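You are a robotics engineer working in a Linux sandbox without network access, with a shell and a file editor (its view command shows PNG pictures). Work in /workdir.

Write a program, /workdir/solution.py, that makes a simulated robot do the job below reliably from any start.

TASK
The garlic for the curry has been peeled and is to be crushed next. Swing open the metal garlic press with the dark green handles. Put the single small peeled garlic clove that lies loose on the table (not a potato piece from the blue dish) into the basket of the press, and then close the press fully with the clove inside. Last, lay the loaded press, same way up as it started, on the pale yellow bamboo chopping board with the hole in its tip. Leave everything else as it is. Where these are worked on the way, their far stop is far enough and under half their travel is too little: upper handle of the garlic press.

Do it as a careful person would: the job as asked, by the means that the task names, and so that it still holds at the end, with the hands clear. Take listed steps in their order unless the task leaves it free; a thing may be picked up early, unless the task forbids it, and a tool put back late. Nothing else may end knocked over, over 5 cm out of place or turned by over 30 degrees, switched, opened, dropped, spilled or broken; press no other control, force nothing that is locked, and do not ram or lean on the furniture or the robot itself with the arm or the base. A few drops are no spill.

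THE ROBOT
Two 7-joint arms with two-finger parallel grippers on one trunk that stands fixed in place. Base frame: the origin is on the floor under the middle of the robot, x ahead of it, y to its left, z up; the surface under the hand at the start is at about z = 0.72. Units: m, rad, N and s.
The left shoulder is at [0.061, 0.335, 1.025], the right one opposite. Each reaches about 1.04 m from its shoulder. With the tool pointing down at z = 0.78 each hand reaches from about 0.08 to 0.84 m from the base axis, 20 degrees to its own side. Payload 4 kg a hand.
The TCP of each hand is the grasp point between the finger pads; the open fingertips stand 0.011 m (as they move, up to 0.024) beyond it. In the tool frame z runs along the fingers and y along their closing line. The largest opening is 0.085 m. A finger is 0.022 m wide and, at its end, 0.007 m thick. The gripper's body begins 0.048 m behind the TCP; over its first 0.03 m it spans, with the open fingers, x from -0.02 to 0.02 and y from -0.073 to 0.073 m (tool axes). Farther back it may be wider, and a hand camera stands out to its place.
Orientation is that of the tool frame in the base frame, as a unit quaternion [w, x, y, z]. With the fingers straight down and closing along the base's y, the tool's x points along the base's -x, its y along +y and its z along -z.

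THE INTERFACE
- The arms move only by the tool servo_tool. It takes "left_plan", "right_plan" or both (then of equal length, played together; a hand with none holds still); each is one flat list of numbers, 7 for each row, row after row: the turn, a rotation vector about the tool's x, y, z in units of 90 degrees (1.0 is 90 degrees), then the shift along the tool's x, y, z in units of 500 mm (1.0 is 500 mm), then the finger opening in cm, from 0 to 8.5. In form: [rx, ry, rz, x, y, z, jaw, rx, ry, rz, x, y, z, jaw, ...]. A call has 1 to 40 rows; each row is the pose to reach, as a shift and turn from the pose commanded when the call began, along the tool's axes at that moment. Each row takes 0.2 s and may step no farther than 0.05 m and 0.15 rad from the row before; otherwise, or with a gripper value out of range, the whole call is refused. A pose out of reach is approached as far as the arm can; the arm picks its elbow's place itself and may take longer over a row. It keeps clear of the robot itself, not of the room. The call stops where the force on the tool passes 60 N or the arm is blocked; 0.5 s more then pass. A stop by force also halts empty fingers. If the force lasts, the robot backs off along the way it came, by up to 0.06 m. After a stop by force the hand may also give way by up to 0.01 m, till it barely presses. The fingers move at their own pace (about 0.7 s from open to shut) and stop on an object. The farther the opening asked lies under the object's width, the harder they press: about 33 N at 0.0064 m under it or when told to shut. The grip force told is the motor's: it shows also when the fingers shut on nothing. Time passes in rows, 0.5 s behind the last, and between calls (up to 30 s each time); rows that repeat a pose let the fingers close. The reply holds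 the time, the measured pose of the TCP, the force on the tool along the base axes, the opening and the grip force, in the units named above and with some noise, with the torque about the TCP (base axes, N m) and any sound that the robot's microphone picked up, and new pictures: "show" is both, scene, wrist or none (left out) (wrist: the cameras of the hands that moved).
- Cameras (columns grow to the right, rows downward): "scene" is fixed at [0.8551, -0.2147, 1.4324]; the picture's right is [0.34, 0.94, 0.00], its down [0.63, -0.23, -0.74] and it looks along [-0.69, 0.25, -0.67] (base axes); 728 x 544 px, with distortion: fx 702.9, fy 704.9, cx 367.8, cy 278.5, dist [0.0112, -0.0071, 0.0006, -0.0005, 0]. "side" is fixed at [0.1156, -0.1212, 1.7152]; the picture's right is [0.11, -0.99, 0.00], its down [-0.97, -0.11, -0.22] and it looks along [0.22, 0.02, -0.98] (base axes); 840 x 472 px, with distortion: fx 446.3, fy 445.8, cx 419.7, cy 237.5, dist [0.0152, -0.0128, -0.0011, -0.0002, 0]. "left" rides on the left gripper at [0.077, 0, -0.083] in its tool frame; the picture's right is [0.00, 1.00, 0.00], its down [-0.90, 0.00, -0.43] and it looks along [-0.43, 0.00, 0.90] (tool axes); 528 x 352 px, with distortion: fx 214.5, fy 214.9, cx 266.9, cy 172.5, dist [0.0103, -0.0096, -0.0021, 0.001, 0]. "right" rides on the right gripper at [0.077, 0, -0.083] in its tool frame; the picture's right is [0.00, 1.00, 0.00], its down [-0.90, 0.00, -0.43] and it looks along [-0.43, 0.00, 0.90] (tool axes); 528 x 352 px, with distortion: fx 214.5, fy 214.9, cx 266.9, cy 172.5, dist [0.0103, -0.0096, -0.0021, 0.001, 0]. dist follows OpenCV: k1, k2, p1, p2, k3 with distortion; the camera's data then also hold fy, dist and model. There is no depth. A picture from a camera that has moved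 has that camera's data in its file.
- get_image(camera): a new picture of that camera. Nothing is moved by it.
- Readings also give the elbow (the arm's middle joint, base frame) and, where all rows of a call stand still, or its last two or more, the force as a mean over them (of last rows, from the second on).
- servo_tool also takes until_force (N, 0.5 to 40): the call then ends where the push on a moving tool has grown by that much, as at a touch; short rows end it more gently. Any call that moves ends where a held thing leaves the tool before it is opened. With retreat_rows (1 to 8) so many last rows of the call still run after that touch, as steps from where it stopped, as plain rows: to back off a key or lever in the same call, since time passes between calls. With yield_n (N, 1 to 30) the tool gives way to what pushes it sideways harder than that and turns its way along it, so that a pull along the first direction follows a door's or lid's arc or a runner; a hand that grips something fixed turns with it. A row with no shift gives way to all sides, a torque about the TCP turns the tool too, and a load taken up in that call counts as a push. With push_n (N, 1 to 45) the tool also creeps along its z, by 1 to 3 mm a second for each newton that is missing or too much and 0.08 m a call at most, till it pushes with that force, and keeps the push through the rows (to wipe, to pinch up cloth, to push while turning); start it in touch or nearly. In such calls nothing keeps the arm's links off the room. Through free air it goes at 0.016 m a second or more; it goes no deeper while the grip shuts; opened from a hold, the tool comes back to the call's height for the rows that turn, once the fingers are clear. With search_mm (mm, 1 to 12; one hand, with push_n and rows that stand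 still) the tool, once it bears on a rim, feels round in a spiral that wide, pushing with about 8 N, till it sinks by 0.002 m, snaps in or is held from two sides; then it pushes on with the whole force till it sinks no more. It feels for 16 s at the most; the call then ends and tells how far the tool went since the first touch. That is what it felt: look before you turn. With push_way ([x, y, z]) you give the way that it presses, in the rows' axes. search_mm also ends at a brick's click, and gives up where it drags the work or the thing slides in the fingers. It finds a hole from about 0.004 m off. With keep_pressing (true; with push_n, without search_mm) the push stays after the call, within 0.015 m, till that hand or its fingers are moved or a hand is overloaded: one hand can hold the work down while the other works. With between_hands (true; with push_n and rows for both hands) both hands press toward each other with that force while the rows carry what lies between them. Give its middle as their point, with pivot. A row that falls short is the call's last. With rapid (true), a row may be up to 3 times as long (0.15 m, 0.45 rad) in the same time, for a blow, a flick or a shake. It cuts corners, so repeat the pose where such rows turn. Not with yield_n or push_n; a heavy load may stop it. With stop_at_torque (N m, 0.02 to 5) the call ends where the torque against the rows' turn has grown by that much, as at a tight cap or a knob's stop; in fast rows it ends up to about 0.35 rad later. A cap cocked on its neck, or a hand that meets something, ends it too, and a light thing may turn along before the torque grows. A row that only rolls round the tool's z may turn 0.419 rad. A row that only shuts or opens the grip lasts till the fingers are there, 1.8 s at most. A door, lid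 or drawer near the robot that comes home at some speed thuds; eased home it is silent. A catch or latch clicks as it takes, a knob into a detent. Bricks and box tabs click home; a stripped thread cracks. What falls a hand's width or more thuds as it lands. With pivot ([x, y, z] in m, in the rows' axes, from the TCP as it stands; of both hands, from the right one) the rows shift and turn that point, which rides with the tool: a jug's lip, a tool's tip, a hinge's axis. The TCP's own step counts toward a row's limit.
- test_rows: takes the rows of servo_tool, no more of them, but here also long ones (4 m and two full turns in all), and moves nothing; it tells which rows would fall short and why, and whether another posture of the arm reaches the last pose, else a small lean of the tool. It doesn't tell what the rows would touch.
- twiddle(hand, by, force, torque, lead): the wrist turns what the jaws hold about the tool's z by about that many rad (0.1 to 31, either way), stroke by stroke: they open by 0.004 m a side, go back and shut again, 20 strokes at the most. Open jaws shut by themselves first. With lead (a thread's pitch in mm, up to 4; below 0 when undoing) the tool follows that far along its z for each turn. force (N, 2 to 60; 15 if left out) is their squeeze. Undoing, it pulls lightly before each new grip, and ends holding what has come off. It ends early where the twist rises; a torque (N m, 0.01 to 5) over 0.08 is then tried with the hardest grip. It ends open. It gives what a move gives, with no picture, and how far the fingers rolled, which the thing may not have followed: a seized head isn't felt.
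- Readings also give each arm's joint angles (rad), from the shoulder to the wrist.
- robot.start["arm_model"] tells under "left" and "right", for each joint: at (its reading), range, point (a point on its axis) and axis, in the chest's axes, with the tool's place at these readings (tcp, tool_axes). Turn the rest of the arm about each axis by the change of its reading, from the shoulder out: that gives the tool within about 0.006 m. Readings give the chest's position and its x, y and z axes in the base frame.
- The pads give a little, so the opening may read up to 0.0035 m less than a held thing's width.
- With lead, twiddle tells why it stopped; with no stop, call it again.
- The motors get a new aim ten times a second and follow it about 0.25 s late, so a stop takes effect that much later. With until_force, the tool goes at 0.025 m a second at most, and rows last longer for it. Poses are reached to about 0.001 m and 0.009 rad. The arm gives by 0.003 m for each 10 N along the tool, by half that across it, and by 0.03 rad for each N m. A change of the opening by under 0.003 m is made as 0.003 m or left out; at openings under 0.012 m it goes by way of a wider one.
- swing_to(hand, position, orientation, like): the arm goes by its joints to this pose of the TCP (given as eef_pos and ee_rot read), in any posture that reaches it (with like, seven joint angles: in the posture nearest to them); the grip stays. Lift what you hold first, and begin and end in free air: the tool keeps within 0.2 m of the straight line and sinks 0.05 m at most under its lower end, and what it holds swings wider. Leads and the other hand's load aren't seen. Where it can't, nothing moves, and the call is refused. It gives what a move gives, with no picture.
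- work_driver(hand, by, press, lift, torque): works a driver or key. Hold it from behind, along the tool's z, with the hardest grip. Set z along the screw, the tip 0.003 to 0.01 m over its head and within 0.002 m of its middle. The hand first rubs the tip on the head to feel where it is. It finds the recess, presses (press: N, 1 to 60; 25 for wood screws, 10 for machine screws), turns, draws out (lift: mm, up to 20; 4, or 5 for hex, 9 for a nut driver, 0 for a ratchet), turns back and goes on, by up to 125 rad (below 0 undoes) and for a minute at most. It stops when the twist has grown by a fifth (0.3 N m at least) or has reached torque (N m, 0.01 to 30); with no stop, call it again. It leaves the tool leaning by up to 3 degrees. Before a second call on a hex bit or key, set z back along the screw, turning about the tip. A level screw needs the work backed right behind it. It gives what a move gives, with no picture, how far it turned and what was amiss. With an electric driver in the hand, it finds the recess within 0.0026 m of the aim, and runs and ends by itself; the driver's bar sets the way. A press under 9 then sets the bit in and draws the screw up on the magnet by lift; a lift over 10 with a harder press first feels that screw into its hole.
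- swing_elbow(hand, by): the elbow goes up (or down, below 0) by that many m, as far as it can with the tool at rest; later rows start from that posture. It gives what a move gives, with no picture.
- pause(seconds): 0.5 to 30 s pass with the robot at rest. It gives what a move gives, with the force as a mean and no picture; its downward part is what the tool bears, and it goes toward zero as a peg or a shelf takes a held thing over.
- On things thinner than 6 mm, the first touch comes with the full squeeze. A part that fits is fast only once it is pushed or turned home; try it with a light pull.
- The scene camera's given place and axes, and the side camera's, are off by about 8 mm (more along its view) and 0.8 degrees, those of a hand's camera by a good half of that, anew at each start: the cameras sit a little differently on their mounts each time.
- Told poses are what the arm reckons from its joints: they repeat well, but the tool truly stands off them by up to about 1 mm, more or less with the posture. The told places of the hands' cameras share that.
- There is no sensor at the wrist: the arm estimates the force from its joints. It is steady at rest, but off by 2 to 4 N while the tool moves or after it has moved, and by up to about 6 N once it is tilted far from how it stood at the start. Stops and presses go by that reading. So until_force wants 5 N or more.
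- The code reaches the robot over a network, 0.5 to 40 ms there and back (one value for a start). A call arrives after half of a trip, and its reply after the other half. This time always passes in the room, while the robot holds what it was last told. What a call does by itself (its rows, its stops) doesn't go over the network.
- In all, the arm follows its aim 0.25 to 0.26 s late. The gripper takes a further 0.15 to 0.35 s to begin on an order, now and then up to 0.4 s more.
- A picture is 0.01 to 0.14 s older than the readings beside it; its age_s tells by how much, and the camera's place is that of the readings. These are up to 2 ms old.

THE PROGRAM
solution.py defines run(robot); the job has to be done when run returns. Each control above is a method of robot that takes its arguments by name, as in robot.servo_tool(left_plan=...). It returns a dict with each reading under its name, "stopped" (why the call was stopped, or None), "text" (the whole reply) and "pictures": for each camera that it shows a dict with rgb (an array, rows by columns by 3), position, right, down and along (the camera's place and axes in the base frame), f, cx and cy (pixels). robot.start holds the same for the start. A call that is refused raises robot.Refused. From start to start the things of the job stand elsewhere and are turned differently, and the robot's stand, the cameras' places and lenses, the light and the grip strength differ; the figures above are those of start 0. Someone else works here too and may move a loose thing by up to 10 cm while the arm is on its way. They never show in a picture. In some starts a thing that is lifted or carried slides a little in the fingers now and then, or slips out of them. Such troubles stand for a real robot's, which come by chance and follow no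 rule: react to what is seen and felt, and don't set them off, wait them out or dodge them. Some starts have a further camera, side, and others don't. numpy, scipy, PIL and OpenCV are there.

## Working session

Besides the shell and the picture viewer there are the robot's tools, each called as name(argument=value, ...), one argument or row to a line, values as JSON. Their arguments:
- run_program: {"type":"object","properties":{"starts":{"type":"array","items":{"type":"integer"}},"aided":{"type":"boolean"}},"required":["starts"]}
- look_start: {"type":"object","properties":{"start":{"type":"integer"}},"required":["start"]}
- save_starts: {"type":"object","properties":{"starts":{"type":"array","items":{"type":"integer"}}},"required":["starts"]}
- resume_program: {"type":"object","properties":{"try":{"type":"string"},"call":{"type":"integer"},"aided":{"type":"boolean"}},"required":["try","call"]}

Start 0 reads:
t: 0.0
left_eef_pos: [0.4473, 0.1037, 1.0569]
left_ee_rot: [-0.001, -0.001, 1.0, 0.0]
left_ft_force: [0.0, 0.0, 0.0]
left_wrist_torque: [0.0, 0.0, 0.0]
left_gripper_width: 0.0853
left_gripper_force: 0.1
left_joint angles: [0.229, 0.375, -0.443, 1.398, 0.159, 1.405, 2.468]
left_elbow: [0.209, 0.301, 1.4168]
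right_eef_pos: [0.4611, -0.2875, 1.0589]
right_ee_rot: [0.0, 0.0, 1.0, 0.0]
right_ft_force: [0.0, 0.0, 0.0]
right_wrist_torque: [0.0, 0.0, 0.0]
right_gripper_width: 0.0853
right_gripper_force: 0.2
right_joint angles: [-0.733, 0.565, -1.391, 1.525, 0.557, 1.513, 2.48]
right_elbow: [0.2169, -0.4848, 1.383]
chest position: [0.0, -0.0, 1.0248]
chest axes: [[1.0, 0.0004, 0.0], [-0.0004, 1.0, 0.0], [0.0, 0.0, 1.0]]
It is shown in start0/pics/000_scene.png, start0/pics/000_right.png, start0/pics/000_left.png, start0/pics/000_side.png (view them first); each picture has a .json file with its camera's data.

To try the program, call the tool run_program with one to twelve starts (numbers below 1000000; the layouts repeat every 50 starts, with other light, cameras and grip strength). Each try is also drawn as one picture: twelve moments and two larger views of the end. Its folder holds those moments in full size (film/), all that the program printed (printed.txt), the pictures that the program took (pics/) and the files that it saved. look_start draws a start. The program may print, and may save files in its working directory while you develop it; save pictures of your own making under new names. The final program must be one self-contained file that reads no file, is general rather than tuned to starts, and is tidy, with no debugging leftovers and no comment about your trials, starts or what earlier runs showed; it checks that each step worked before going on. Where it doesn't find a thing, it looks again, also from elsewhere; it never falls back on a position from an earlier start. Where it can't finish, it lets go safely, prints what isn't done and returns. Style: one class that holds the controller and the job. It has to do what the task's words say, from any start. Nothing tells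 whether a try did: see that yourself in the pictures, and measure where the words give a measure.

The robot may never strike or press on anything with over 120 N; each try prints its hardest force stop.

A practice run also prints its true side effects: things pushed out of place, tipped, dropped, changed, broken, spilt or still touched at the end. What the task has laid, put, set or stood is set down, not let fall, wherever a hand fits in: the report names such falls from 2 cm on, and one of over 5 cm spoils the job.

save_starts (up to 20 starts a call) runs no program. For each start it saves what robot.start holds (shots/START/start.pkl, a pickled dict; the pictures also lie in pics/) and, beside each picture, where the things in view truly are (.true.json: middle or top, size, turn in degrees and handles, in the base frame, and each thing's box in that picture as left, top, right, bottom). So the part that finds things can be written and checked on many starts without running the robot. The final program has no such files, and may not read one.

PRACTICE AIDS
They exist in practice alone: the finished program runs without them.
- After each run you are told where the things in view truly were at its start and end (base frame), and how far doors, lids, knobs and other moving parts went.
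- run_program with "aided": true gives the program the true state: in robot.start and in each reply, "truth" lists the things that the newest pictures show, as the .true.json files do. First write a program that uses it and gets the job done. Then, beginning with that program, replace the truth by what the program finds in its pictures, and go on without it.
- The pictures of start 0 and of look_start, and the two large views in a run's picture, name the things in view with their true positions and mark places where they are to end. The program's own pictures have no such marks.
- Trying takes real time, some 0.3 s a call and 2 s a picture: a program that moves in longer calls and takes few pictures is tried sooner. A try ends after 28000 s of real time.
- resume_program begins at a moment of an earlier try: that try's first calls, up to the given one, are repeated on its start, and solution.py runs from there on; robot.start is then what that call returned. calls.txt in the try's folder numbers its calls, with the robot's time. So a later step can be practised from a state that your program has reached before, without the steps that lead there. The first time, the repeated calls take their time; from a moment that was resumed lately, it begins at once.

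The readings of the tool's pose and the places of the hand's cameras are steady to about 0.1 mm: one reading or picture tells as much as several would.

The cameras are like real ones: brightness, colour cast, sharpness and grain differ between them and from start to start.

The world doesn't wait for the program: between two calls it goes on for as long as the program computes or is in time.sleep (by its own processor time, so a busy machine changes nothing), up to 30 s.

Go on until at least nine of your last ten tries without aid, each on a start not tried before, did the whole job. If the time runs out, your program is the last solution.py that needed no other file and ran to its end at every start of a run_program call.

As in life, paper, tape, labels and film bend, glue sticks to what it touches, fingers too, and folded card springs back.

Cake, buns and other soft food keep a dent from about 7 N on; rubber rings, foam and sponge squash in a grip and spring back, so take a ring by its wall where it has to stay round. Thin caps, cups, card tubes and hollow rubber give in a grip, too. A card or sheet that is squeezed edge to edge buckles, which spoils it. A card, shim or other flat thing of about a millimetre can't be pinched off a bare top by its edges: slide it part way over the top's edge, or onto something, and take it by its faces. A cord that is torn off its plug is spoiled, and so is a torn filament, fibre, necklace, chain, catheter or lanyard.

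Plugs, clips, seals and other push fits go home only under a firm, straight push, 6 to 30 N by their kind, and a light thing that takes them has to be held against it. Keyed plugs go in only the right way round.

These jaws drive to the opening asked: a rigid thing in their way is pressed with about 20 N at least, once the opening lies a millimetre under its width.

```bash
cd /workdir; ls -laR . | head -50; nproc; free -g; python3 -V; python3 -c "import numpy, scipy, cv2; print(numpy.__version__, scipy.__version__, cv2.__version__)"; pip list 2>/dev/null
```

```text
.:
total 16
drwxr-xr-x  4 agent agent 4096 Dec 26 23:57 .
drwxr-xr-x 22 root  root  4096 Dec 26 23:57 ..
drwxr-xr-x  2 agent agent 4096 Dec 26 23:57 pics
drwxr-xr-x  3 agent agent 4096 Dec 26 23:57 start0

./pics:
total 8
drwxr-xr-x 2 agent agent 4096 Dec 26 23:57 .
drwxr-xr-x 4 agent agent 4096 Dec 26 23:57 ..

./start0:
total 12
drwxr-xr-x 3 agent agent 4096 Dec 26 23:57 .
drwxr-xr-x 4 agent agent 4096 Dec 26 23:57 ..
drwxr-xr-x 2 agent agent 4096 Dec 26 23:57 pics

./start0/pics:
total 1648
drwxr-xr-x 2 agent agent   4096 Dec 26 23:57 .
drwxr-xr-x 3 agent agent   4096 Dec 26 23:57 ..
-rw-r--r-- 1 agent agent    269 Jan  1  1970 000_left.json
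-rw-r--r-- 1 agent agent 314617 Jan  1  1970 000_left.png
-rw-r--r-- 1 agent agent    273 Jan  1  1970 000_right.json
-rw-r--r-- 1 agent agent 306889 Jan  1  1970 000_right.png
-rw-r--r-- 1 agent agent    275 Jan  1  1970 000_scene.json
-rw-r--r-- 1 agent agent 503110 Jan  1  1970 000_scene.png
-rw-r--r-- 1 agent agent    279 Jan  1  1970 000_side.json
-rw-r--r-- 1 agent agent 535371 Jan  1  1970 000_side.png
2
               total        used        free      shared  buff/cache   available
Mem:               3           0           3           0           0           3
Swap:              0           0           0
Python 3.13.15
2.3.5 1.16.1 4.12.0
```

View /workdir/start0/pics/000_scene.png

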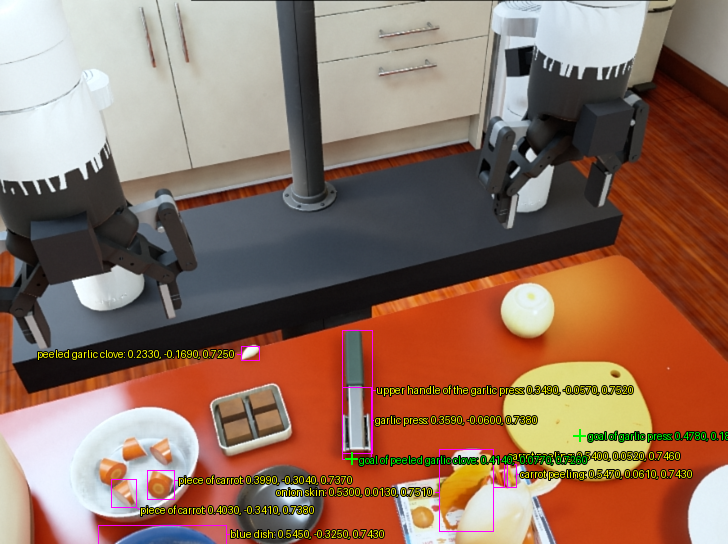

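View /workdir/start0/pics/000_right.png

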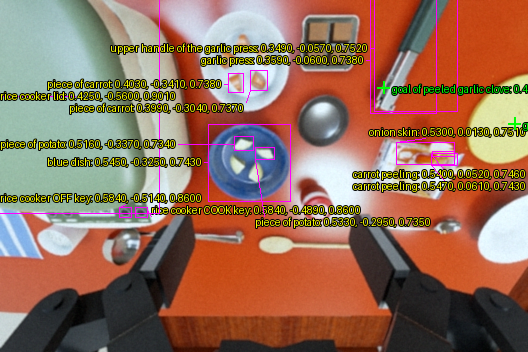

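View /workdir/start0/pics/000_left.png

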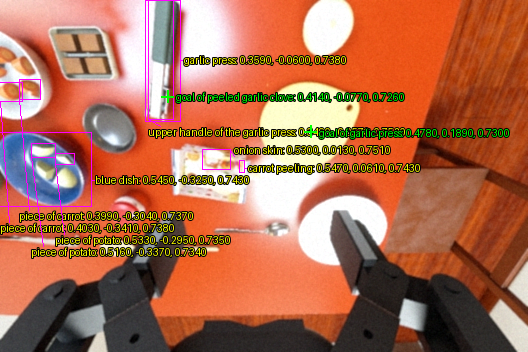

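View /workdir/start0/pics/000_side.png

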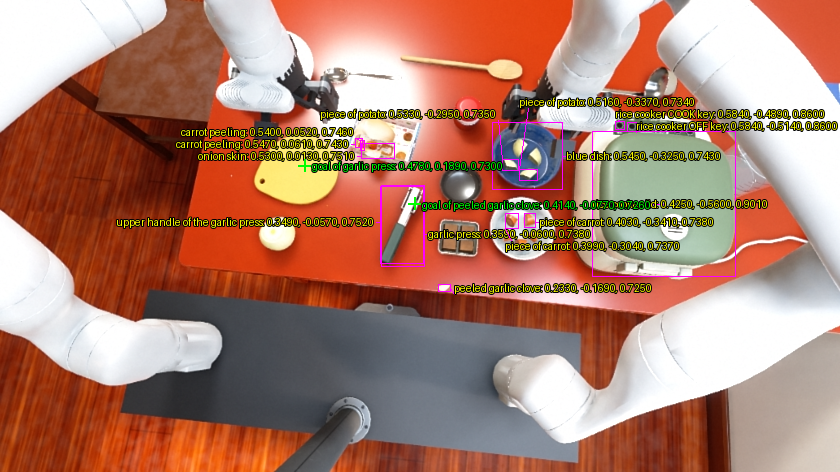

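save_starts(
  starts=[0,1,2,3,4,5,6,7,8,9,10,11,12,13,14,15,16,17,18,19],
)

```text
shots/0: start.pkl, pics/000_scene.true.json, pics/000_right.true.json, pics/000_left.true.json, pics/000_side.true.json
shots/1: start.pkl, pics/000_scene.true.json, pics/000_right.true.json, pics/000_left.true.json, pics/000_side.true.json
shots/2: start.pkl, pics/000_scene.true.json, pics/000_right.true.json, pics/000_left.true.json, pics/000_side.true.json
shots/3: start.pkl, pics/000_scene.true.json, pics/000_right.true.json, pics/000_left.true.json, pics/000_side.true.json
shots/4: start.pkl, pics/000_scene.true.json, pics/000_right.true.json, pics/000_left.true.json, pics/000_side.true.json
shots/5: start.pkl, pics/000_scene.true.json, pics/000_right.true.json, pics/000_left.true.json, pics/000_side.true.json
shots/6: start.pkl, pics/000_scene.true.json, pics/000_right.true.json, pics/000_left.true.json, pics/000_side.true.json
shots/7: start.pkl, pics/000_scene.true.json, pics/000_right.true.json, pics/000_left.true.json, pics/000_side.true.json
shots/8: start.pkl, pics/000_scene.true.json, pics/000_right.true.json, pics/000_left.true.json, pics/000_side.true.json
shots/9: start.pkl, pics/000_scene.true.json, pics/000_right.true.json, pics/000_left.true.json, pics/000_side.true.json
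shots/10: start.pkl, pics/000_scene.true.json, pics/000_right.true.json, pics/000_left.true.json, pics/000_side.true.json
shots/11: start.pkl, pics/000_scene.true.json, pics/000_right.true.json, pics/000_left.true.json, pics/000_side.true.json
shots/12: start.pkl, pics/000_scene.true.json, pics/000_right.true.json, pics/000_left.true.json, pics/000_side.true.json
shots/13: start.pkl, pics/000_scene.true.json, pics/000_right.true.json, pics/000_left.true.json, pics/000_side.true.json
shots/14: start.pkl, pics/000_scene.true.json, pics/000_right.true.json, pics/000_left.true.json, pics/000_side.true.json
shots/15: start.pkl, pics/000_scene.true.json, pics/000_right.true.json, pics/000_left.true.json, pics/000_side.true.json
shots/16: start.pkl, pics/000_scene.true.json, pics/000_right.true.json, pics/000_left.true.json, pics/000_side.true.json
shots/17: start.pkl, pics/000_scene.true.json, pics/000_right.true.json, pics/000_left.true.json, pics/000_side.true.json
shots/18: start.pkl, pics/000_scene.true.json, pics/000_right.true.json, pics/000_left.true.json, pics/000_side.true.json
shots/19: start.pkl, pics/000_scene.true.json, pics/000_right.true.json, pics/000_left.true.json, pics/000_side.true.json
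```

```bash
cd /workdir; cat start0/pics/*.json; ls -R shots | head -40
```

```text
{"position": [0.3693, 0.1027, 1.1395], "right": [-0.0022, 1.0, 0.0009], "down": [0.9029, 0.0016, 0.43], "along": [0.43, 0.0017, -0.9029], "f": 214.5, "cx": 266.9, "cy": 172.5, "fy": 214.9, "dist": [0.0103, -0.0096, -0.0021, 0.001, 0], "model": "radial", "age_s": 0.049}{"position": [0.3845, -0.2878, 1.1425], "right": [-0.0007, 1.0, 0.0006], "down": [0.9026, 0.0004, 0.4305], "along": [0.4305, 0.0009, -0.9026], "f": 214.5, "cx": 266.9, "cy": 172.5, "fy": 214.9, "dist": [0.0103, -0.0096, -0.0021, 0.001, 0], "model": "radial", "age_s": 0.05}{"position": [0.8551, -0.2147, 1.4324], "right": [0.3385, 0.941, 0.0], "down": [0.6349, -0.2284, -0.738], "along": [-0.6945, 0.2498, -0.6747], "f": 702.9, "cx": 367.8, "cy": 278.5, "fy": 704.9, "dist": [0.0112, -0.0071, 0.0006, -0.0005, 0], "model": "radial", "age_s": 0.039}{"position": [0.1156, -0.1212, 1.7152], "right": [0.1085, -0.9941, 0.0], "down": [-0.9704, -0.1059, -0.2172], "along": [0.2159, 0.0236, -0.9761], "f": 446.3, "cx": 419.7, "cy": 237.5, "fy": 445.8, "dist": [0.0152, -0.0128, -0.0011, -0.0002, 0], "model": "radial", "age_s": 0.019}shots:
0
1
10
11
12
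13
14
15
16
17
18
19
2
3
4
5
6
7
8
9

shots/0:
pics
start.pkl

shots/0/pics:
000_left.json
000_left.png
000_left.true.json
000_right.json
000_right.png
000_right.true.json
000_scene.json
000_scene.png
000_scene.true.json
000_side.json
000_side.png
000_side.true.json
```

save_starts(
  starts=[20,21,22,23,24,25,26,27,28,29,30,31,32,33,34,35,36,37,38,39],
)

```text
shots/20: start.pkl, pics/000_scene.true.json, pics/000_right.true.json, pics/000_left.true.json, pics/000_side.true.json
shots/21: start.pkl, pics/000_scene.true.json, pics/000_right.true.json, pics/000_left.true.json, pics/000_side.true.json
shots/22: start.pkl, pics/000_scene.true.json, pics/000_right.true.json, pics/000_left.true.json, pics/000_side.true.json
shots/23: start.pkl, pics/000_scene.true.json, pics/000_right.true.json, pics/000_left.true.json, pics/000_side.true.json
shots/24: start.pkl, pics/000_scene.true.json, pics/000_right.true.json, pics/000_left.true.json, pics/000_side.true.json
shots/25: start.pkl, pics/000_scene.true.json, pics/000_right.true.json, pics/000_left.true.json, pics/000_side.true.json
shots/26: start.pkl, pics/000_scene.true.json, pics/000_right.true.json, pics/000_left.true.json, pics/000_side.true.json
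shots/27: start.pkl, pics/000_scene.true.json, pics/000_right.true.json, pics/000_left.true.json, pics/000_side.true.json
shots/28: start.pkl, pics/000_scene.true.json, pics/000_right.true.json, pics/000_left.true.json, pics/000_side.true.json
shots/29: start.pkl, pics/000_scene.true.json, pics/000_right.true.json, pics/000_left.true.json, pics/000_side.true.json
shots/30: start.pkl, pics/000_scene.true.json, pics/000_right.true.json, pics/000_left.true.json, pics/000_side.true.json
shots/31: start.pkl, pics/000_scene.true.json, pics/000_right.true.json, pics/000_left.true.json, pics/000_side.true.json
shots/32: start.pkl, pics/000_scene.true.json, pics/000_right.true.json, pics/000_left.true.json, pics/000_side.true.json
shots/33: start.pkl, pics/000_scene.true.json, pics/000_right.true.json, pics/000_left.true.json, pics/000_side.true.json
shots/34: start.pkl, pics/000_scene.true.json, pics/000_right.true.json, pics/000_left.true.json, pics/000_side.true.json
shots/35: start.pkl, pics/000_scene.true.json, pics/000_right.true.json, pics/000_left.true.json, pics/000_side.true.json
shots/36: start.pkl, pics/000_scene.true.json, pics/000_right.true.json, pics/000_left.true.json, pics/000_side.true.json
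shots/37: start.pkl, pics/000_scene.true.json, pics/000_right.true.json, pics/000_left.true.json, pics/000_side.true.json
shots/38: start.pkl, pics/000_scene.true.json, pics/000_right.true.json, pics/000_left.true.json, pics/000_side.true.json
shots/39: start.pkl, pics/000_scene.true.json, pics/000_right.true.json, pics/000_left.true.json, pics/000_side.true.json
```

```bash
cd /workdir; cat shots/0/pics/000_scene.true.json; echo; python3 -c "
import pickle
s=pickle.load(open('shots/0/start.pkl','rb'))
for k,v in s.items():
    if k=='pictures':
        for c,p in v.items(): print(c,{a:(b if a!='rgb' else b.shape) for a,b in p.items()})
    else: print(k,repr(v))
"
```

```text
{"time_s": 0.0, "things": [{"name": "upper handle of the garlic press", "centre": [0.349, -0.057, 0.752], "handles": [[0.299, -0.042, 0.754]], "moves": "turns", "axis": [0.29, 0.96, 0.0], "pivot": [0.441, -0.085, 0.75], "now": -0.0, "shut_open": [0.0, 125.0], "box": [342, 330, 372, 453]}, {"name": "peeled garlic clove", "centre": [0.233, -0.169, 0.725], "size": [0.027, 0.015, 0.011], "yaw": -69.0, "tilt": 7, "foot_top_z": [0.718, 0.732], "box": [241, 346, 259, 360]}, {"name": "basket of the garlic press", "top": [0.414, -0.077, 0.726], "size": [0.037, 0.025], "yaw": 163.0}, {"name": "garlic press", "centre": [0.359, -0.06, 0.738], "size": [0.184, 0.032, 0.036], "yaw": 163.0, "tilt": 0, "foot_top_z": [0.72, 0.756], "box": [342, 387, 371, 459]}, {"name": "bamboo chopping board", "top": [0.478, 0.189, 0.73], "size": [0.124, 0.124], "yaw": 90.0}, {"name": "rice cooker COOK key", "centre": [0.584, -0.489, 0.86], "handles": [[0.584, -0.489, 0.862]], "moves": "slides", "axis": [0.0, 0.0, -1.0], "now": -0.0, "shut_open": [0.0, 0.002]}, {"name": "rice cooker lid", "centre": [0.425, -0.56, 0.901], "handles":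 [[0.54, -0.56, 0.905]], "moves": "turns", "axis": [0.0, -1.0, 0.0], "pivot": [0.289, -0.56, 0.864], "now": -0.0, "shut_open": [0.0, 92.0]}, {"name": "rice cooker OFF key", "centre": [0.584, -0.514, 0.86], "handles": [[0.584, -0.514, 0.862]], "moves": "slides", "axis": [0.0, 0.0, -1.0], "now": -0.0, "shut_open": [0.0, 0.002]}, {"name": "onion skin", "centre": [0.53, 0.013, 0.751], "size": [0.064, 0.057, 0.067], "yaw": 86.0, "tilt": 9, "foot_top_z": [0.713, 0.789], "box": [439, 449, 493, 531]}, {"name": "piece of carrot", "centre": [0.399, -0.304, 0.737], "size": [0.027, 0.027, 0.026], "yaw": -25.0, "tilt": 0, "foot_top_z": [0.724, 0.75], "box": [147, 470, 174, 499]}, {"name": "piece of carrot", "centre": [0.403, -0.341, 0.738], "size": [0.022, 0.029, 0.028], "yaw": 112.0, "tilt": 0, "foot_top_z": [0.724, 0.752], "box": [111, 479, 136, 507]}, {"name": "carrot peeling", "centre": [0.54, 0.052, 0.746], "size": [0.013, 0.044, 0.052], "yaw": 94.0, "tilt": 4, "foot_top_z": [0.719, 0.773], "box": [493, 459, 504, 487]}, {"name": "piece of potato", "centre": [0.533, -0.295, 0.735], "size": [0.038, 0.024, 0.023], "yaw": -87.0, "tilt": 0, "foot_top_z": [0.724, 0.747]}, {"name": "carrot peeling", "centre": [0.547, 0.061, 0.743], "size": [0.01, 0.044, 0.045], "yaw": 91.0, "tilt": 2, "foot_top_z": [0.72, 0.766], "box": [507, 464, 516, 487]}, {"name": "blue dish", "centre": [0.545, -0.325, 0.743], "size": [0.156, 0.152, 0.046], "yaw": 90.0, "tilt": 0, "foot_top_z": [0.72, 0.766], "box": [98, 525, 226, 558]}, {"name": "piece of potato", "centre": [0.516, -0.337, 0.734], "size": [0.038, 0.025, 0.02], "yaw": -41.0, "tilt": 0, "foot_top_z": [0.724, 0.744]}]}
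stopped None
text 't: 0.0\nleft_eef_pos: [0.4473, 0.1037, 1.0569]\nleft_ee_rot: [-0.001, -0.001, 1.0, 0.0]\nleft_ft_force: [0.0, 0.0, 0.0]\nleft_wrist_torque: [0.0, 0.0, 0.0]\nleft_gripper_width: 0.0853\nleft_gripper_force: 0.1\nleft_joint angles: [0.229, 0.375, -0.443, 1.398, 0.159, 1.405, 2.468]\nleft_elbow: [0.209, 0.301, 1.4168]\nright_eef_pos: [0.4611, -0.2875, 1.0589]\nright_ee_rot: [0.0, 0.0, 1.0, 0.0]\nright_ft_force: [0.0, 0.0, 0.0]\nright_wrist_torque: [0.0, 0.0, 0.0]\nright_gripper_width: 0.0853\nright_gripper_force: 0.2\nright_joint angles: [-0.733, 0.565, -1.391, 1.525, 0.557, 1.513, 2.48]\nright_elbow: [0.2169, -0.4848, 1.383]\nchest position: [0.0, -0.0, 1.0248]\nchest axes: [[1.0, 0.0004, 0.0], [-0.0004, 1.0, 0.0], [0.0, 0.0, 1.0]]'
t 0.0
left_eef_pos [0.4473, 0.1037, 1.0569]
left_ee_rot [-0.001, -0.001, 1.0, 0.0]
left_ft_force [0.0, 0.0, 0.0]
left_wrist_torque [0.0, 0.0, 0.0]
left_gripper_width 0.0853
left_gripper_force 0.1
left_joint angles [0.229, 0.375, -0.443, 1.398, 0.159, 1.405, 2.468]
left_elbow [0.209, 0.301, 1.4168]
right_eef_pos [0.4611, -0.2875, 1.0589]
right_ee_rot [0.0, 0.0, 1.0, 0.0]
right_ft_force [0.0, 0.0, 0.0]
right_wrist_torque [0.0, 0.0, 0.0]
right_gripper_width 0.0853
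right_gripper_force 0.2
right_joint angles [-0.733, 0.565, -1.391, 1.525, 0.557, 1.513, 2.48]
right_elbow [0.2169, -0.4848, 1.383]
chest position [0.0, -0.0, 1.0248]
chest axes [[1.0, 0.0004, 0.0], [-0.0004, 1.0, 0.0], [0.0, 0.0, 1.0]]
scene {'position': array([ 0.8551, -0.2147,  1.4324]), 'right': array([0.3385, 0.941 , 0.    ]), 'down': array([ 0.6349, -0.2284, -0.738 ]), 'along': array([-0.6945,  0.2498, -0.6747]), 'f': 702.9, 'cx': 367.8, 'cy': 278.5, 'fy': 704.9, 'dist': array([ 0.0112, -0.0071,  0.0006, -0.0005,  0.    ]), 'model': 'radial', 'age_s': 0.039, 'rgb': (544, 728, 3)}
right {'position': array([ 0.3845, -0.2878,  1.1425]), 'right': array([-7.e-04,  1.e+00,  6.e-04]), 'down': array([9.026e-01, 4.000e-04, 4.305e-01]), 'along': array([ 4.305e-01,  9.000e-04, -9.026e-01]), 'f': 214.5, 'cx': 266.9, 'cy': 172.5, 'fy': 214.9, 'dist': array([ 0.0103, -0.0096, -0.0021,  0.001 ,  0.    ]), 'model': 'radial', 'age_s': 0.05, 'rgb': (352, 528, 3)}
left {'position': array([0.3693, 0.1027, 1.1395]), 'right': array([-2.2e-03,  1.0e+00,  9.0e-04]), 'down': array([0.9029, 0.0016, 0.43  ]), 'along': array([ 0.43  ,  0.0017, -0.9029]), 'f': 214.5, 'cx': 266.9, 'cy': 172.5, 'fy': 214.9, 'dist': array([ 0.0103, -0.0096, -0.0021,  0.001 ,  0.    ]), 'model': 'radial', 'age_s': 0.049, 'rgb': (352, 528, 3)}
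side {'position': array([ 0.1156, -0.1212,  1.7152]), 'right': array([ 0.1085, -0.9941,  0.    ]), 'down': array([-0.9704, -0.1059, -0.2172]), 'along': array([ 0.2159,  0.0236, -0.9761]), 'f': 446.3, 'cx': 419.7, 'cy': 237.5, 'fy': 445.8, 'dist': array([ 0.0152, -0.0128, -0.0011, -0.0002,  0.    ]), 'model': 'radial', 'age_s': 0.019, 'rgb': (472, 840, 3)}
arm_model {'left': {'at': [0.22951, 0.3749, -0.44262, 1.39766, 0.15952, 1.40551, 2.46859], 'range': [[-3.05433, 3.05433], [-2.19911, 2.19911], [-3.05433, 3.05433], [0.03491, 2.53073], [-3.05433, 3.05433], [-2.04204, 2.04204], [-3.05433, 3.05433]], 'point': [[0.06, 0.33, -0.1284], [0.0612, 0.3352, 0.0], [0.1377, 0.3239, 0.1958], [0.2089, 0.3014, 0.3925], [0.3661, 0.1684, 0.359], [0.4477, 0.1033, 0.3415], [0.4475, 0.1033, 0.174]], 'axis': [[0.0, 0.0, -1.0], [0.2275, 0.9738, 0.0], [0.3566, -0.0833, 0.9306], [0.5936, 0.7893, -0.1568], [0.7721, -0.6136, -0.1657], [0.6222, 0.7829, -0.0001], [-0.0009, 0.0006, -1.0]], 'slides': [False, False, False, False, False, False, False], 'tcp': [0.4473, 0.1033, 0.032], 'tool_axes': [[-1.0, -0.0015, 0.0009], [-0.0015, 1.0, 0.0006], [-0.0009, 0.0006, -1.0]]}, 'right': {'at': [-0.73304, 0.56601, -1.3912, 1.52524, 0.55676, 1.51303, 2.48011], 'range': [[-3.05433, 3.05433], [-2.19911, 2.19911], [-3.05433, 3.05433], [0.03491, 2.53073], [-3.05433, 3.05433], [-2.04204, 2.04204], [-3.05433, 3.05433]], 'point': [[0.06, -0.33, -0.1284], [0.0564, -0.334, 0.0], [0.136, -0.4142, 0.1776], [0.2167, -0.4853, 0.3585], [0.3777, -0.3531, 0.3499], [0.461, -0.288, 0.3438], [0.461, -0.2878, 0.1764]], 'axis': [[0.0, 0.0, 1.0], [0.6691, 0.7432, 0.0], [-0.3986, 0.3589, -0.844], [-0.4976, 0.6885, 0.5277], [-0.7878, -0.6133, 0.0573], [-0.6143, 0.7891, 0.0002], [-0.0003, -0.0004, 1.0]], 'slides': [False, False, False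, False, False, False, False], 'tcp': [0.461, -0.2877, 0.0343], 'tool_axes': [[-1.0, 0.0, -0.0003], [0.0, 1.0, 0.0004], [0.0003, 0.0004, -1.0]]}}
```

```bash
cd /workdir; mkdir -p dev; cat > dev/summ.py <<'E'
import pickle,json,glob,os,sys
import numpy as np
def truth(n):
    d={}
    for f in glob.glob(f'shots/{n}/pics/*.true.json'):
        for t in json.load(open(f))['things']:
            d.setdefault(t['name'],t)
    return d
if __name__=='__main__':
  for n in sorted(int(x) for x in os.listdir('shots')):
    s=pickle.load(open(f'shots/{n}/start.pkl','rb'))
    d=truth(n)
    g=lambda k,*a:[d[k].get(x) for x in a] if k in d else None
    print(n,list(s['pictures']),s['left_eef_pos'],s['right_eef_pos'],s['chest position'])
    print('   P',g('garlic press','centre','yaw','size'),'B',g('basket of the garlic press','top','size'),'H',g('upper handle of the garlic press','shut_open'))
    print('   C',g('peeled garlic clove','centre','yaw','size','tilt'),'Bd',g('bamboo chopping board','top','yaw','size'))
E
python3 dev/summ.py
```

```text
0 ['scene', 'right', 'left', 'side'] [0.4473, 0.1037, 1.0569] [0.4611, -0.2875, 1.0589] [0.0, -0.0, 1.0248]
   P [[0.359, -0.06, 0.738], 163.0, [0.184, 0.032, 0.036]] B [[0.414, -0.077, 0.726], [0.037, 0.025]] H [[0.0, 125.0]]
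   C [[0.233, -0.169, 0.725], -69.0, [0.027, 0.015, 0.011], 7] Bd [[0.478, 0.189, 0.73], 90.0, [0.124, 0.124]]
1 ['scene', 'right', 'left', 'side'] [0.4118, 0.2046, 1.0977] [0.5115, -0.1819, 1.0225] [-0.0001, 0.0, 1.0248]
   P [[0.432, -0.019, 0.738], -153.0, [0.184, 0.032, 0.036]] B [[0.484, 0.007, 0.726], [0.037, 0.025]] H [[0.0, 125.0]]
   C [[0.326, 0.072, 0.725], 35.0, [0.027, 0.015, 0.011], 7] Bd [[0.529, 0.239, 0.73], 90.0, [0.124, 0.124]]
2 ['scene', 'right', 'left', 'side'] [0.5003, 0.2121, 1.0538] [0.4949, -0.2242, 1.0395] [-0.0, 0.0, 1.0246]
   P [[0.306, -0.05, 0.738], -96.0, [0.184, 0.032, 0.036]] B [[0.312, 0.008, 0.726], [0.037, 0.025]] H [[0.0, 125.0]]
   C [[0.327, -0.182, 0.725], 66.0, [0.027, 0.015, 0.011], 7] Bd [[0.528, 0.139, 0.73], 90.0, [0.124, 0.124]]
3 ['scene', 'right', 'left', 'side'] [0.4604, 0.2892, 1.0867] [0.4513, -0.0899, 1.0984] [0.0, -0.0, 1.0248]
   P [[0.466, 0.035, 0.738], -175.0, [0.184, 0.032, 0.036]] B [[0.524, 0.04, 0.726], [0.037, 0.025]] H [[0.0, 125.0]]
   C [[0.365, -0.062, 0.725], 33.0, [0.027, 0.015, 0.011], 7] Bd [[0.579, 0.239, 0.73], 90.0, [0.124, 0.124]]
4 ['scene', 'right', 'left', 'side'] [0.5029, 0.2053, 1.0587] [0.5194, -0.159, 1.0278] [0.0001, -0.0001, 1.0248]
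   P [[0.403, -0.022, 0.738], -169.0, [0.184, 0.032, 0.036]] B [[0.46, -0.011, 0.726], [0.037, 0.025]] H [[0.0, 125.0]]
   C [[0.309, -0.086, 0.725], -116.0, [0.027, 0.015, 0.011], 7] Bd [[0.529, 0.189, 0.73], 90.0, [0.124, 0.124]]
5 ['scene', 'right', 'left', 'side'] [0.4478, 0.3076, 1.1003] [0.4323, -0.1584, 1.1213] [-0.0002, 0.0001, 1.0249]
   P [[0.432, 0.023, 0.738], 8.0, [0.184, 0.032, 0.036]] B [[0.375, 0.015, 0.726], [0.037, 0.025]] H [[0.0, 125.0]]
   C [[0.296, -0.04, 0.725], -51.0, [0.027, 0.015, 0.011], 7] Bd [[0.528, 0.239, 0.73], 90.0, [0.124, 0.124]]
6 ['scene', 'right', 'left', 'side'] [0.4794, 0.255, 1.0747] [0.4353, -0.1485, 1.1147] [0.0002, 0.0, 1.0249]
   P [[0.41, -0.04, 0.738], 155.0, [0.184, 0.032, 0.036]] B [[0.463, -0.064, 0.726], [0.037, 0.025]] H [[0.0, 125.0]]
   C [[0.327, 0.118, 0.725], -149.0, [0.027, 0.015, 0.011], 7] Bd [[0.528, 0.189, 0.73], 90.0, [0.124, 0.124]]
7 ['scene', 'right', 'left', 'side'] [0.4343, 0.1509, 1.0979] [0.503, -0.2073, 1.0552] [-0.0001, -0.0001, 1.0249]
   P [[0.363, -0.043, 0.738], 56.0, [0.184, 0.032, 0.036]] B [[0.33, -0.091, 0.726], [0.037, 0.025]] H [[0.0, 125.0]]
   C [[0.471, 0.022, 0.725], 9.0, [0.027, 0.015, 0.011], 7] Bd [[0.528, 0.189, 0.73], 90.0, [0.124, 0.124]]
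8 ['scene', 'right', 'left', 'side'] [0.4808, 0.2541, 1.0499] [0.502, -0.2083, 1.0478] [-0.0, -0.0, 1.0248]
   P [[0.312, -0.029, 0.738], 162.0, [0.184, 0.032, 0.036]] B [[0.367, -0.047, 0.726], [0.037, 0.025]] H [[0.0, 125.0]]
   C [[0.249, 0.055, 0.725], -78.0, [0.027, 0.015, 0.011], 7] Bd [[0.479, 0.239, 0.73], 90.0, [0.124, 0.124]]
9 ['scene', 'right', 'left', 'side'] [0.4406, 0.1296, 1.059] [0.4578, -0.2929, 1.0635] [-0.0001, -0.0001, 1.0246]
   P [[0.428, -0.084, 0.738], -173.0, [0.184, 0.032, 0.036]] B [[0.485, -0.077, 0.726], [0.037, 0.025]] H [[0.0, 125.0]]
   C [[0.38, -0.144, 0.725], 174.0, [0.027, 0.015, 0.011], 7] Bd [[0.578, 0.139, 0.73], 90.0, [0.124, 0.124]]
10 ['scene', 'right', 'left', 'side'] [0.4543, 0.0725, 1.0776] [0.4273, -0.336, 1.1131] [-0.0002, 0.0, 1.0248]
   P [[0.384, -0.133, 0.738], -7.0, [0.184, 0.032, 0.036]] B [[0.326, -0.126, 0.726], [0.037, 0.025]] H [[0.0, 125.0]]
   C [[0.303, 0.019, 0.725], -130.0, [0.027, 0.015, 0.011], 7] Bd [[0.478, 0.139, 0.73], 90.0, [0.124, 0.124]]
11 ['scene', 'right', 'left', 'side'] [0.4237, 0.1794, 1.0771] [0.438, -0.1397, 1.0627] [0.0, -0.0001, 1.0247]
   P [[0.369, 0.013, 0.738], 82.0, [0.184, 0.032, 0.036]] B [[0.361, -0.044, 0.726], [0.037, 0.025]] H [[0.0, 125.0]]
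   C [[0.574, -0.101, 0.725], -8.0, [0.027, 0.015, 0.011], 7] Bd [[0.579, 0.189, 0.73], 90.0, [0.124, 0.124]]
12 ['scene', 'right', 'left', 'side'] [0.4456, 0.3115, 1.0942] [0.4423, -0.1258, 1.0965] [-0.0, -0.0001, 1.0248]
   P [[0.44, 0.01, 0.738], 168.0, [0.184, 0.032, 0.036]] B [[0.497, -0.002, 0.726], [0.037, 0.025]] H [[0.0, 125.0]]
   C [[0.344, 0.131, 0.725], 104.0, [0.027, 0.015, 0.011], 7] Bd [[0.579, 0.239, 0.73], 90.0, [0.124, 0.124]]
13 ['scene', 'right', 'left', 'side'] [0.4238, 0.1772, 1.0873] [0.4886, -0.2371, 1.0258] [-0.0002, -0.0001, 1.0248]
   P [[0.301, -0.043, 0.738], 172.0, [0.184, 0.032, 0.036]] B [[0.358, -0.051, 0.726], [0.037, 0.025]] H [[0.0, 125.0]]
   C [[0.25, -0.143, 0.725], 75.0, [0.027, 0.015, 0.011], 7] Bd [[0.478, 0.189, 0.73], 90.0, [0.124, 0.124]]
14 ['scene', 'right', 'left', 'side'] [0.4732, 0.2679, 1.0725] [0.4446, -0.1161, 1.0535] [0.0001, 0.0002, 1.0248]
   P [[0.301, -0.003, 0.738], -74.0, [0.184, 0.032, 0.036]] B [[0.285, 0.053, 0.726], [0.037, 0.025]] H [[0.0, 125.0]]
   C [[0.415, -0.04, 0.725], 68.0, [0.027, 0.015, 0.011], 7] Bd [[0.528, 0.189, 0.73], 90.0, [0.124, 0.124]]
15 ['scene', 'right', 'left', 'side'] [0.4279, 0.1691, 1.0892] [0.4942, -0.2266, 1.0634] [-0.0, 0.0, 1.0248]
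   P [[0.46, -0.098, 0.738], -90.0, [0.184, 0.032, 0.036]] B [[0.46, -0.04, 0.726], [0.037, 0.025]] H [[0.0, 125.0]]
   C [[0.386, -0.08, 0.725], 41.0, [0.027, 0.015, 0.011], 7] Bd [[0.528, 0.189, 0.73], 90.0, [0.124, 0.124]]
16 ['scene', 'right', 'left', 'side'] [0.4562, 0.2966, 1.0888] [0.3726, -0.0514, 1.0372] [-0.0, -0.0001, 1.0248]
   P [[0.317, 0.017, 0.738], 169.0, [0.184, 0.032, 0.036]] B [[0.374, 0.006, 0.726], [0.037, 0.025]] H [[0.0, 125.0]]
   C [[0.315, 0.175, 0.725], 71.0, [0.027, 0.015, 0.011], 7] Bd [[0.479, 0.239, 0.73], 90.0, [0.124, 0.124]]
17 ['scene', 'right', 'left', 'side'] [0.493, 0.3495, 1.0437] [0.5151, -0.1729, 1.0319] [-0.0, 0.0001, 1.0249]
   P [[0.381, 0.018, 0.738], -168.0, [0.184, 0.032, 0.036]] B [[0.438, 0.03, 0.726], [0.037, 0.025]] H [[0.0, 125.0]]
   C [[0.496, 0.081, 0.725], -14.0, [0.027, 0.015, 0.011], 7] Bd [[0.529, 0.239, 0.73], 90.0, [0.124, 0.124]]
18 ['scene', 'right', 'left', 'side'] [0.4263, 0.1718, 1.0654] [0.4836, -0.248, 1.0484] [0.0001, 0.0, 1.0247]
   P [[0.378, -0.044, 0.738], 53.0, [0.184, 0.032, 0.036]] B [[0.343, -0.09, 0.726], [0.037, 0.025]] H [[0.0, 125.0]]
   C [[0.345, 0.109, 0.725], 68.0, [0.027, 0.015, 0.011], 7] Bd [[0.528, 0.189, 0.73], 90.0, [0.124, 0.124]]
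19 ['scene', 'right', 'left', 'side'] [0.4968, 0.22, 1.0291] [0.4782, -0.2587, 1.0827] [0.0001, 0.0, 1.0249]
   P [[0.346, -0.057, 0.738], -163.0, [0.184, 0.032, 0.036]] B [[0.401, -0.04, 0.726], [0.037, 0.025]] H [[0.0, 125.0]]
   C [[0.322, 0.046, 0.725], 68.0, [0.027, 0.015, 0.011], 7] Bd [[0.528, 0.189, 0.73], 90.0, [0.124, 0.124]]
20 ['scene', 'right', 'left', 'side'] [0.5084, 0.1922, 1.0187] [0.4148, -0.1985, 1.0936] [0.0001, -0.0001, 1.0247]
   P [[0.46, -0.098, 0.738], -90.0, [0.184, 0.032, 0.036]] B [[0.46, -0.04, 0.726], [0.037, 0.025]] H [[0.0, 125.0]]
   C [[0.416, -0.06, 0.725], -131.0, [0.027, 0.015, 0.011], 7] Bd [[0.528, 0.189, 0.73], 90.0, [0.124, 0.124]]
21 ['scene', 'right', 'left', 'side'] [0.447, 0.1075, 1.0822] [0.4412, -0.3176, 1.1121] [-0.0001, -0.0001, 1.0248]
   P [[0.376, -0.084, 0.738], 15.0, [0.184, 0.032, 0.036]] B [[0.32, -0.099, 0.726], [0.037, 0.025]] H [[0.0, 125.0]]
   C [[0.307, -0.166, 0.725], 27.0, [0.027, 0.015, 0.011], 7] Bd [[0.528, 0.189, 0.73], 90.0, [0.124, 0.124]]
22 ['scene', 'right', 'left', 'side'] [0.4225, 0.1816, 1.0856] [0.4974, -0.2206, 1.0508] [0.0001, 0.0001, 1.0247]
   P [[0.294, -0.025, 0.738], 164.0, [0.184, 0.032, 0.036]] B [[0.35, -0.041, 0.726], [0.037, 0.025]] H [[0.0, 125.0]]
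   C [[0.275, 0.057, 0.725], 51.0, [0.027, 0.015, 0.011], 7] Bd [[0.478, 0.189, 0.73], 90.0, [0.124, 0.124]]
23 ['scene', 'right', 'left', 'side'] [0.4739, 0.2655, 1.0886] [0.4337, -0.1513, 1.0973] [-0.0001, -0.0001, 1.025]
   P [[0.444, -0.08, 0.738], -14.0, [0.184, 0.032, 0.036]] B [[0.388, -0.066, 0.726], [0.037, 0.025]] H [[0.0, 125.0]]
   C [[0.337, 0.292, 0.725], 5.0, [0.027, 0.015, 0.011], 7] Bd [[0.528, 0.189, 0.73], 90.0, [0.124, 0.124]]
24 ['scene', 'right', 'left', 'side'] [0.4588, 0.2906, 1.082] [0.5205, -0.1547, 1.0296] [0.0001, 0.0001, 1.0249]
   P [[0.353, -0.017, 0.738], -155.0, [0.184, 0.032, 0.036]] B [[0.406, 0.007, 0.726], [0.037, 0.025]] H [[0.0, 125.0]]
   C [[0.344, 0.144, 0.725], 87.0, [0.027, 0.015, 0.011], 7] Bd [[0.529, 0.239, 0.73], 90.0, [0.124, 0.124]]
25 ['scene', 'right', 'left', 'side'] [0.4463, 0.1093, 1.076] [0.3855, -0.2509, 1.1247] [0.0, 0.0002, 1.0248]
   P [[0.43, -0.088, 0.738], 18.0, [0.184, 0.032, 0.036]] B [[0.375, -0.106, 0.726], [0.037, 0.025]] H [[0.0, 125.0]]
   C [[0.341, 0.06, 0.725], -89.0, [0.027, 0.015, 0.011], 7] Bd [[0.529, 0.139, 0.73], 90.0, [0.124, 0.124]]
26 ['scene', 'right', 'left', 'side'] [0.501, 0.2097, 1.0594] [0.5087, -0.1916, 1.0177] [-0.0001, 0.0, 1.0247]
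   P [[0.409, -0.07, 0.738], 158.0, [0.184, 0.032, 0.036]] B [[0.463, -0.092, 0.726], [0.037, 0.025]] H [[0.0, 125.0]]
   C [[0.399, 0.045, 0.725], -131.0, [0.027, 0.015, 0.011], 7] Bd [[0.529, 0.189, 0.73], 90.0, [0.124, 0.124]]
27 ['scene', 'right', 'left', 'side'] [0.4374, 0.1415, 1.1018] [0.4047, -0.2172, 1.1165] [-0.0, 0.0001, 1.0247]
   P [[0.485, -0.1, 0.738], 5.0, [0.184, 0.032, 0.036]] B [[0.427, -0.105, 0.726], [0.037, 0.025]] H [[0.0, 125.0]]
   C [[0.526, -0.017, 0.725], 36.0, [0.027, 0.015, 0.011], 7] Bd [[0.578, 0.189, 0.73], 90.0, [0.124, 0.124]]
28 ['scene', 'right', 'left', 'side'] [0.4397, 0.134, 1.1159] [0.4266, -0.1708, 1.1209] [0.0, 0.0001, 1.0247]
   P [[0.431, -0.081, 0.738], -27.0, [0.184, 0.032, 0.036]] B [[0.379, -0.055, 0.726], [0.037, 0.025]] H [[0.0, 125.0]]
   C [[0.378, 0.056, 0.725], -20.0, [0.027, 0.015, 0.011], 7] Bd [[0.579, 0.139, 0.73], 90.0, [0.124, 0.124]]
29 ['scene', 'right', 'left', 'side'] [0.522, 0.1498, 1.0284] [0.4554, -0.2966, 1.0589] [-0.0001, 0.0001, 1.0249]
   P [[0.356, -0.104, 0.738], 177.0, [0.184, 0.032, 0.036]] B [[0.414, -0.107, 0.726], [0.037, 0.025]] H [[0.0, 125.0]]
   C [[0.355, -0.148, 0.725], 3.0, [0.027, 0.015, 0.011], 7] Bd [[0.528, 0.139, 0.73], 90.0, [0.124, 0.124]]
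30 ['scene', 'right', 'left', 'side'] [0.484, 0.2466, 1.0767] [0.4379, -0.1399, 1.1187] [0.0001, 0.0001, 1.0248]
   P [[0.427, -0.048, 0.738], 160.0, [0.184, 0.032, 0.036]] B [[0.482, -0.068, 0.726], [0.037, 0.025]] H [[0.0, 125.0]]
   C [[0.312, 0.08, 0.725], -118.0, [0.027, 0.015, 0.011], 7] Bd [[0.529, 0.189, 0.73], 90.0, [0.124, 0.124]]
31 ['scene', 'right', 'left', 'side'] [0.4798, 0.2553, 1.0329] [0.4401, -0.1323, 1.0438] [-0.0, -0.0001, 1.025]
   P [[0.421, -0.051, 0.738], -20.0, [0.184, 0.032, 0.036]] B [[0.367, -0.031, 0.726], [0.037, 0.025]] H [[0.0, 125.0]]
   C [[0.405, 0.088, 0.725], 122.0, [0.027, 0.015, 0.011], 7] Bd [[0.578, 0.189, 0.73], 90.0, [0.124, 0.124]]
32 ['scene', 'right', 'left', 'side'] [0.4668, 0.2773, 1.0186] [0.433, -0.155, 1.1017] [-0.0002, 0.0001, 1.0249]
   P [[0.371, 0.031, 0.738], -176.0, [0.184, 0.032, 0.036]] B [[0.429, 0.035, 0.726], [0.037, 0.025]] H [[0.0, 125.0]]
   C [[0.385, -0.074, 0.725], 160.0, [0.027, 0.015, 0.011], 7] Bd [[0.529, 0.189, 0.73], 90.0, [0.124, 0.124]]
33 ['scene', 'right', 'left', 'side'] [0.4347, 0.1505, 1.1004] [0.4, -0.2268, 1.1137] [0.0003, -0.0001, 1.0249]
   P [[0.383, -0.053, 0.738], 142.0, [0.184, 0.032, 0.036]] B [[0.428, -0.089, 0.726], [0.037, 0.025]] H [[0.0, 125.0]]
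   C [[0.528, 0.025, 0.725], -80.0, [0.027, 0.015, 0.011], 7] Bd [[0.579, 0.189, 0.73], 90.0, [0.124, 0.124]]
34 ['scene', 'right', 'left', 'side'] [0.4403, 0.1331, 1.1018] [0.4488, -0.3064, 1.0735] [-0.0001, 0.0002, 1.0247]
   P [[0.296, -0.064, 0.738], 93.0, [0.184, 0.032, 0.036]] B [[0.299, -0.122, 0.726], [0.037, 0.025]] H [[0.0, 125.0]]
   C [[0.436, -0.038, 0.725], 127.0, [0.027, 0.015, 0.011], 7] Bd [[0.528, 0.189, 0.73], 90.0, [0.124, 0.124]]
35 ['scene', 'right', 'left', 'side'] [0.4394, 0.1334, 1.082] [0.464, -0.2838, 1.088] [0.0, 0.0, 1.0249]
   P [[0.395, -0.124, 0.738], -176.0, [0.184, 0.032, 0.036]] B [[0.453, -0.121, 0.726], [0.037, 0.025]] H [[0.0, 125.0]]
   C [[0.354, -0.025, 0.725], -56.0, [0.027, 0.015, 0.011], 7] Bd [[0.578, 0.139, 0.73], 90.0, [0.124, 0.124]]
36 ['scene', 'right', 'left', 'side'] [0.4878, 0.2389, 1.0177] [0.4326, -0.1555, 1.112] [0.0001, -0.0001, 1.025]
   P [[0.438, -0.009, 0.738], 15.0, [0.184, 0.032, 0.036]] B [[0.382, -0.024, 0.726], [0.037, 0.025]] H [[0.0, 125.0]]
   C [[0.343, -0.113, 0.725], 15.0, [0.027, 0.015, 0.011], 7] Bd [[0.529, 0.189, 0.73], 90.0, [0.124, 0.124]]
37 ['scene', 'right', 'left', 'side'] [0.5094, 0.188, 1.0214] [0.4173, -0.1939, 1.1035] [0.0001, 0.0, 1.0248]
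   P [[0.37, -0.051, 0.738], -159.0, [0.184, 0.032, 0.036]] B [[0.424, -0.031, 0.726], [0.037, 0.025]] H [[0.0, 125.0]]
   C [[0.325, 0.107, 0.725], 76.0, [0.027, 0.015, 0.011], 7] Bd [[0.529, 0.189, 0.73], 90.0, [0.124, 0.124]]
38 ['scene', 'right', 'left', 'side'] [0.3986, 0.2291, 1.1029] [0.4934, -0.2283, 1.0618] [-0.0001, 0.0001, 1.0248]
   P [[0.343, -0.027, 0.738], 15.0, [0.184, 0.032, 0.036]] B [[0.287, -0.042, 0.726], [0.037, 0.025]] H [[0.0, 125.0]]
   C [[0.305, 0.118, 0.725], 14.0, [0.027, 0.015, 0.011], 7] Bd [[0.528, 0.189, 0.73], 90.0, [0.124, 0.124]]
39 ['scene', 'right', 'left', 'side'] [0.4526, 0.0773, 1.0448] [0.4618, -0.2871, 1.081] [-0.0001, -0.0, 1.0246]
   P [[0.397, -0.113, 0.738], 28.0, [0.184, 0.032, 0.036]] B [[0.346, -0.141, 0.726], [0.037, 0.025]] H [[0.0, 125.0]]
   C [[0.309, 0.055, 0.725], 145.0, [0.027, 0.015, 0.011], 7] Bd [[0.528, 0.139, 0.73], 90.0, [0.124, 0.124]]
```

```bash
cd /workdir; cat > dev/mont.py <<'E'
import pickle,sys,cv2,numpy as np
cam=sys.argv[1]; ns=[int(x) for x in sys.argv[3:]]; cols=int(sys.argv[2])
ims=[]
for n in ns:
    s=pickle.load(open(f'shots/{n}/start.pkl','rb'))
    im=s['pictures'][cam]['rgb'][...,::-1].copy()
    cv2.putText(im,str(n),(5,25),0,0.9,(0,255,0),2); ims.append(im)
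h=max(i.shape[0] for i in ims); w=max(i.shape[1] for i in ims)
ims=[cv2.copyMakeBorder(i,0,h-i.shape[0],0,w-i.shape[1],0) for i in ims]
while len(ims)%cols: ims.append(ims[0]*0)
cv2.imwrite('/tmp/m.png',np.vstack([np.hstack(ims[i:i+cols]) for i in range(0,len(ims),cols)]))
E
python3 dev/mont.py scene 3 0 1 2 3 4 5 6 7 8; cp /tmp/m.png /tmp/m1.png; python3 dev/mont.py side 2 0 1 2 3 4 5; cp /tmp/m.png /tmp/m2.png
```

```text
(no output)
```

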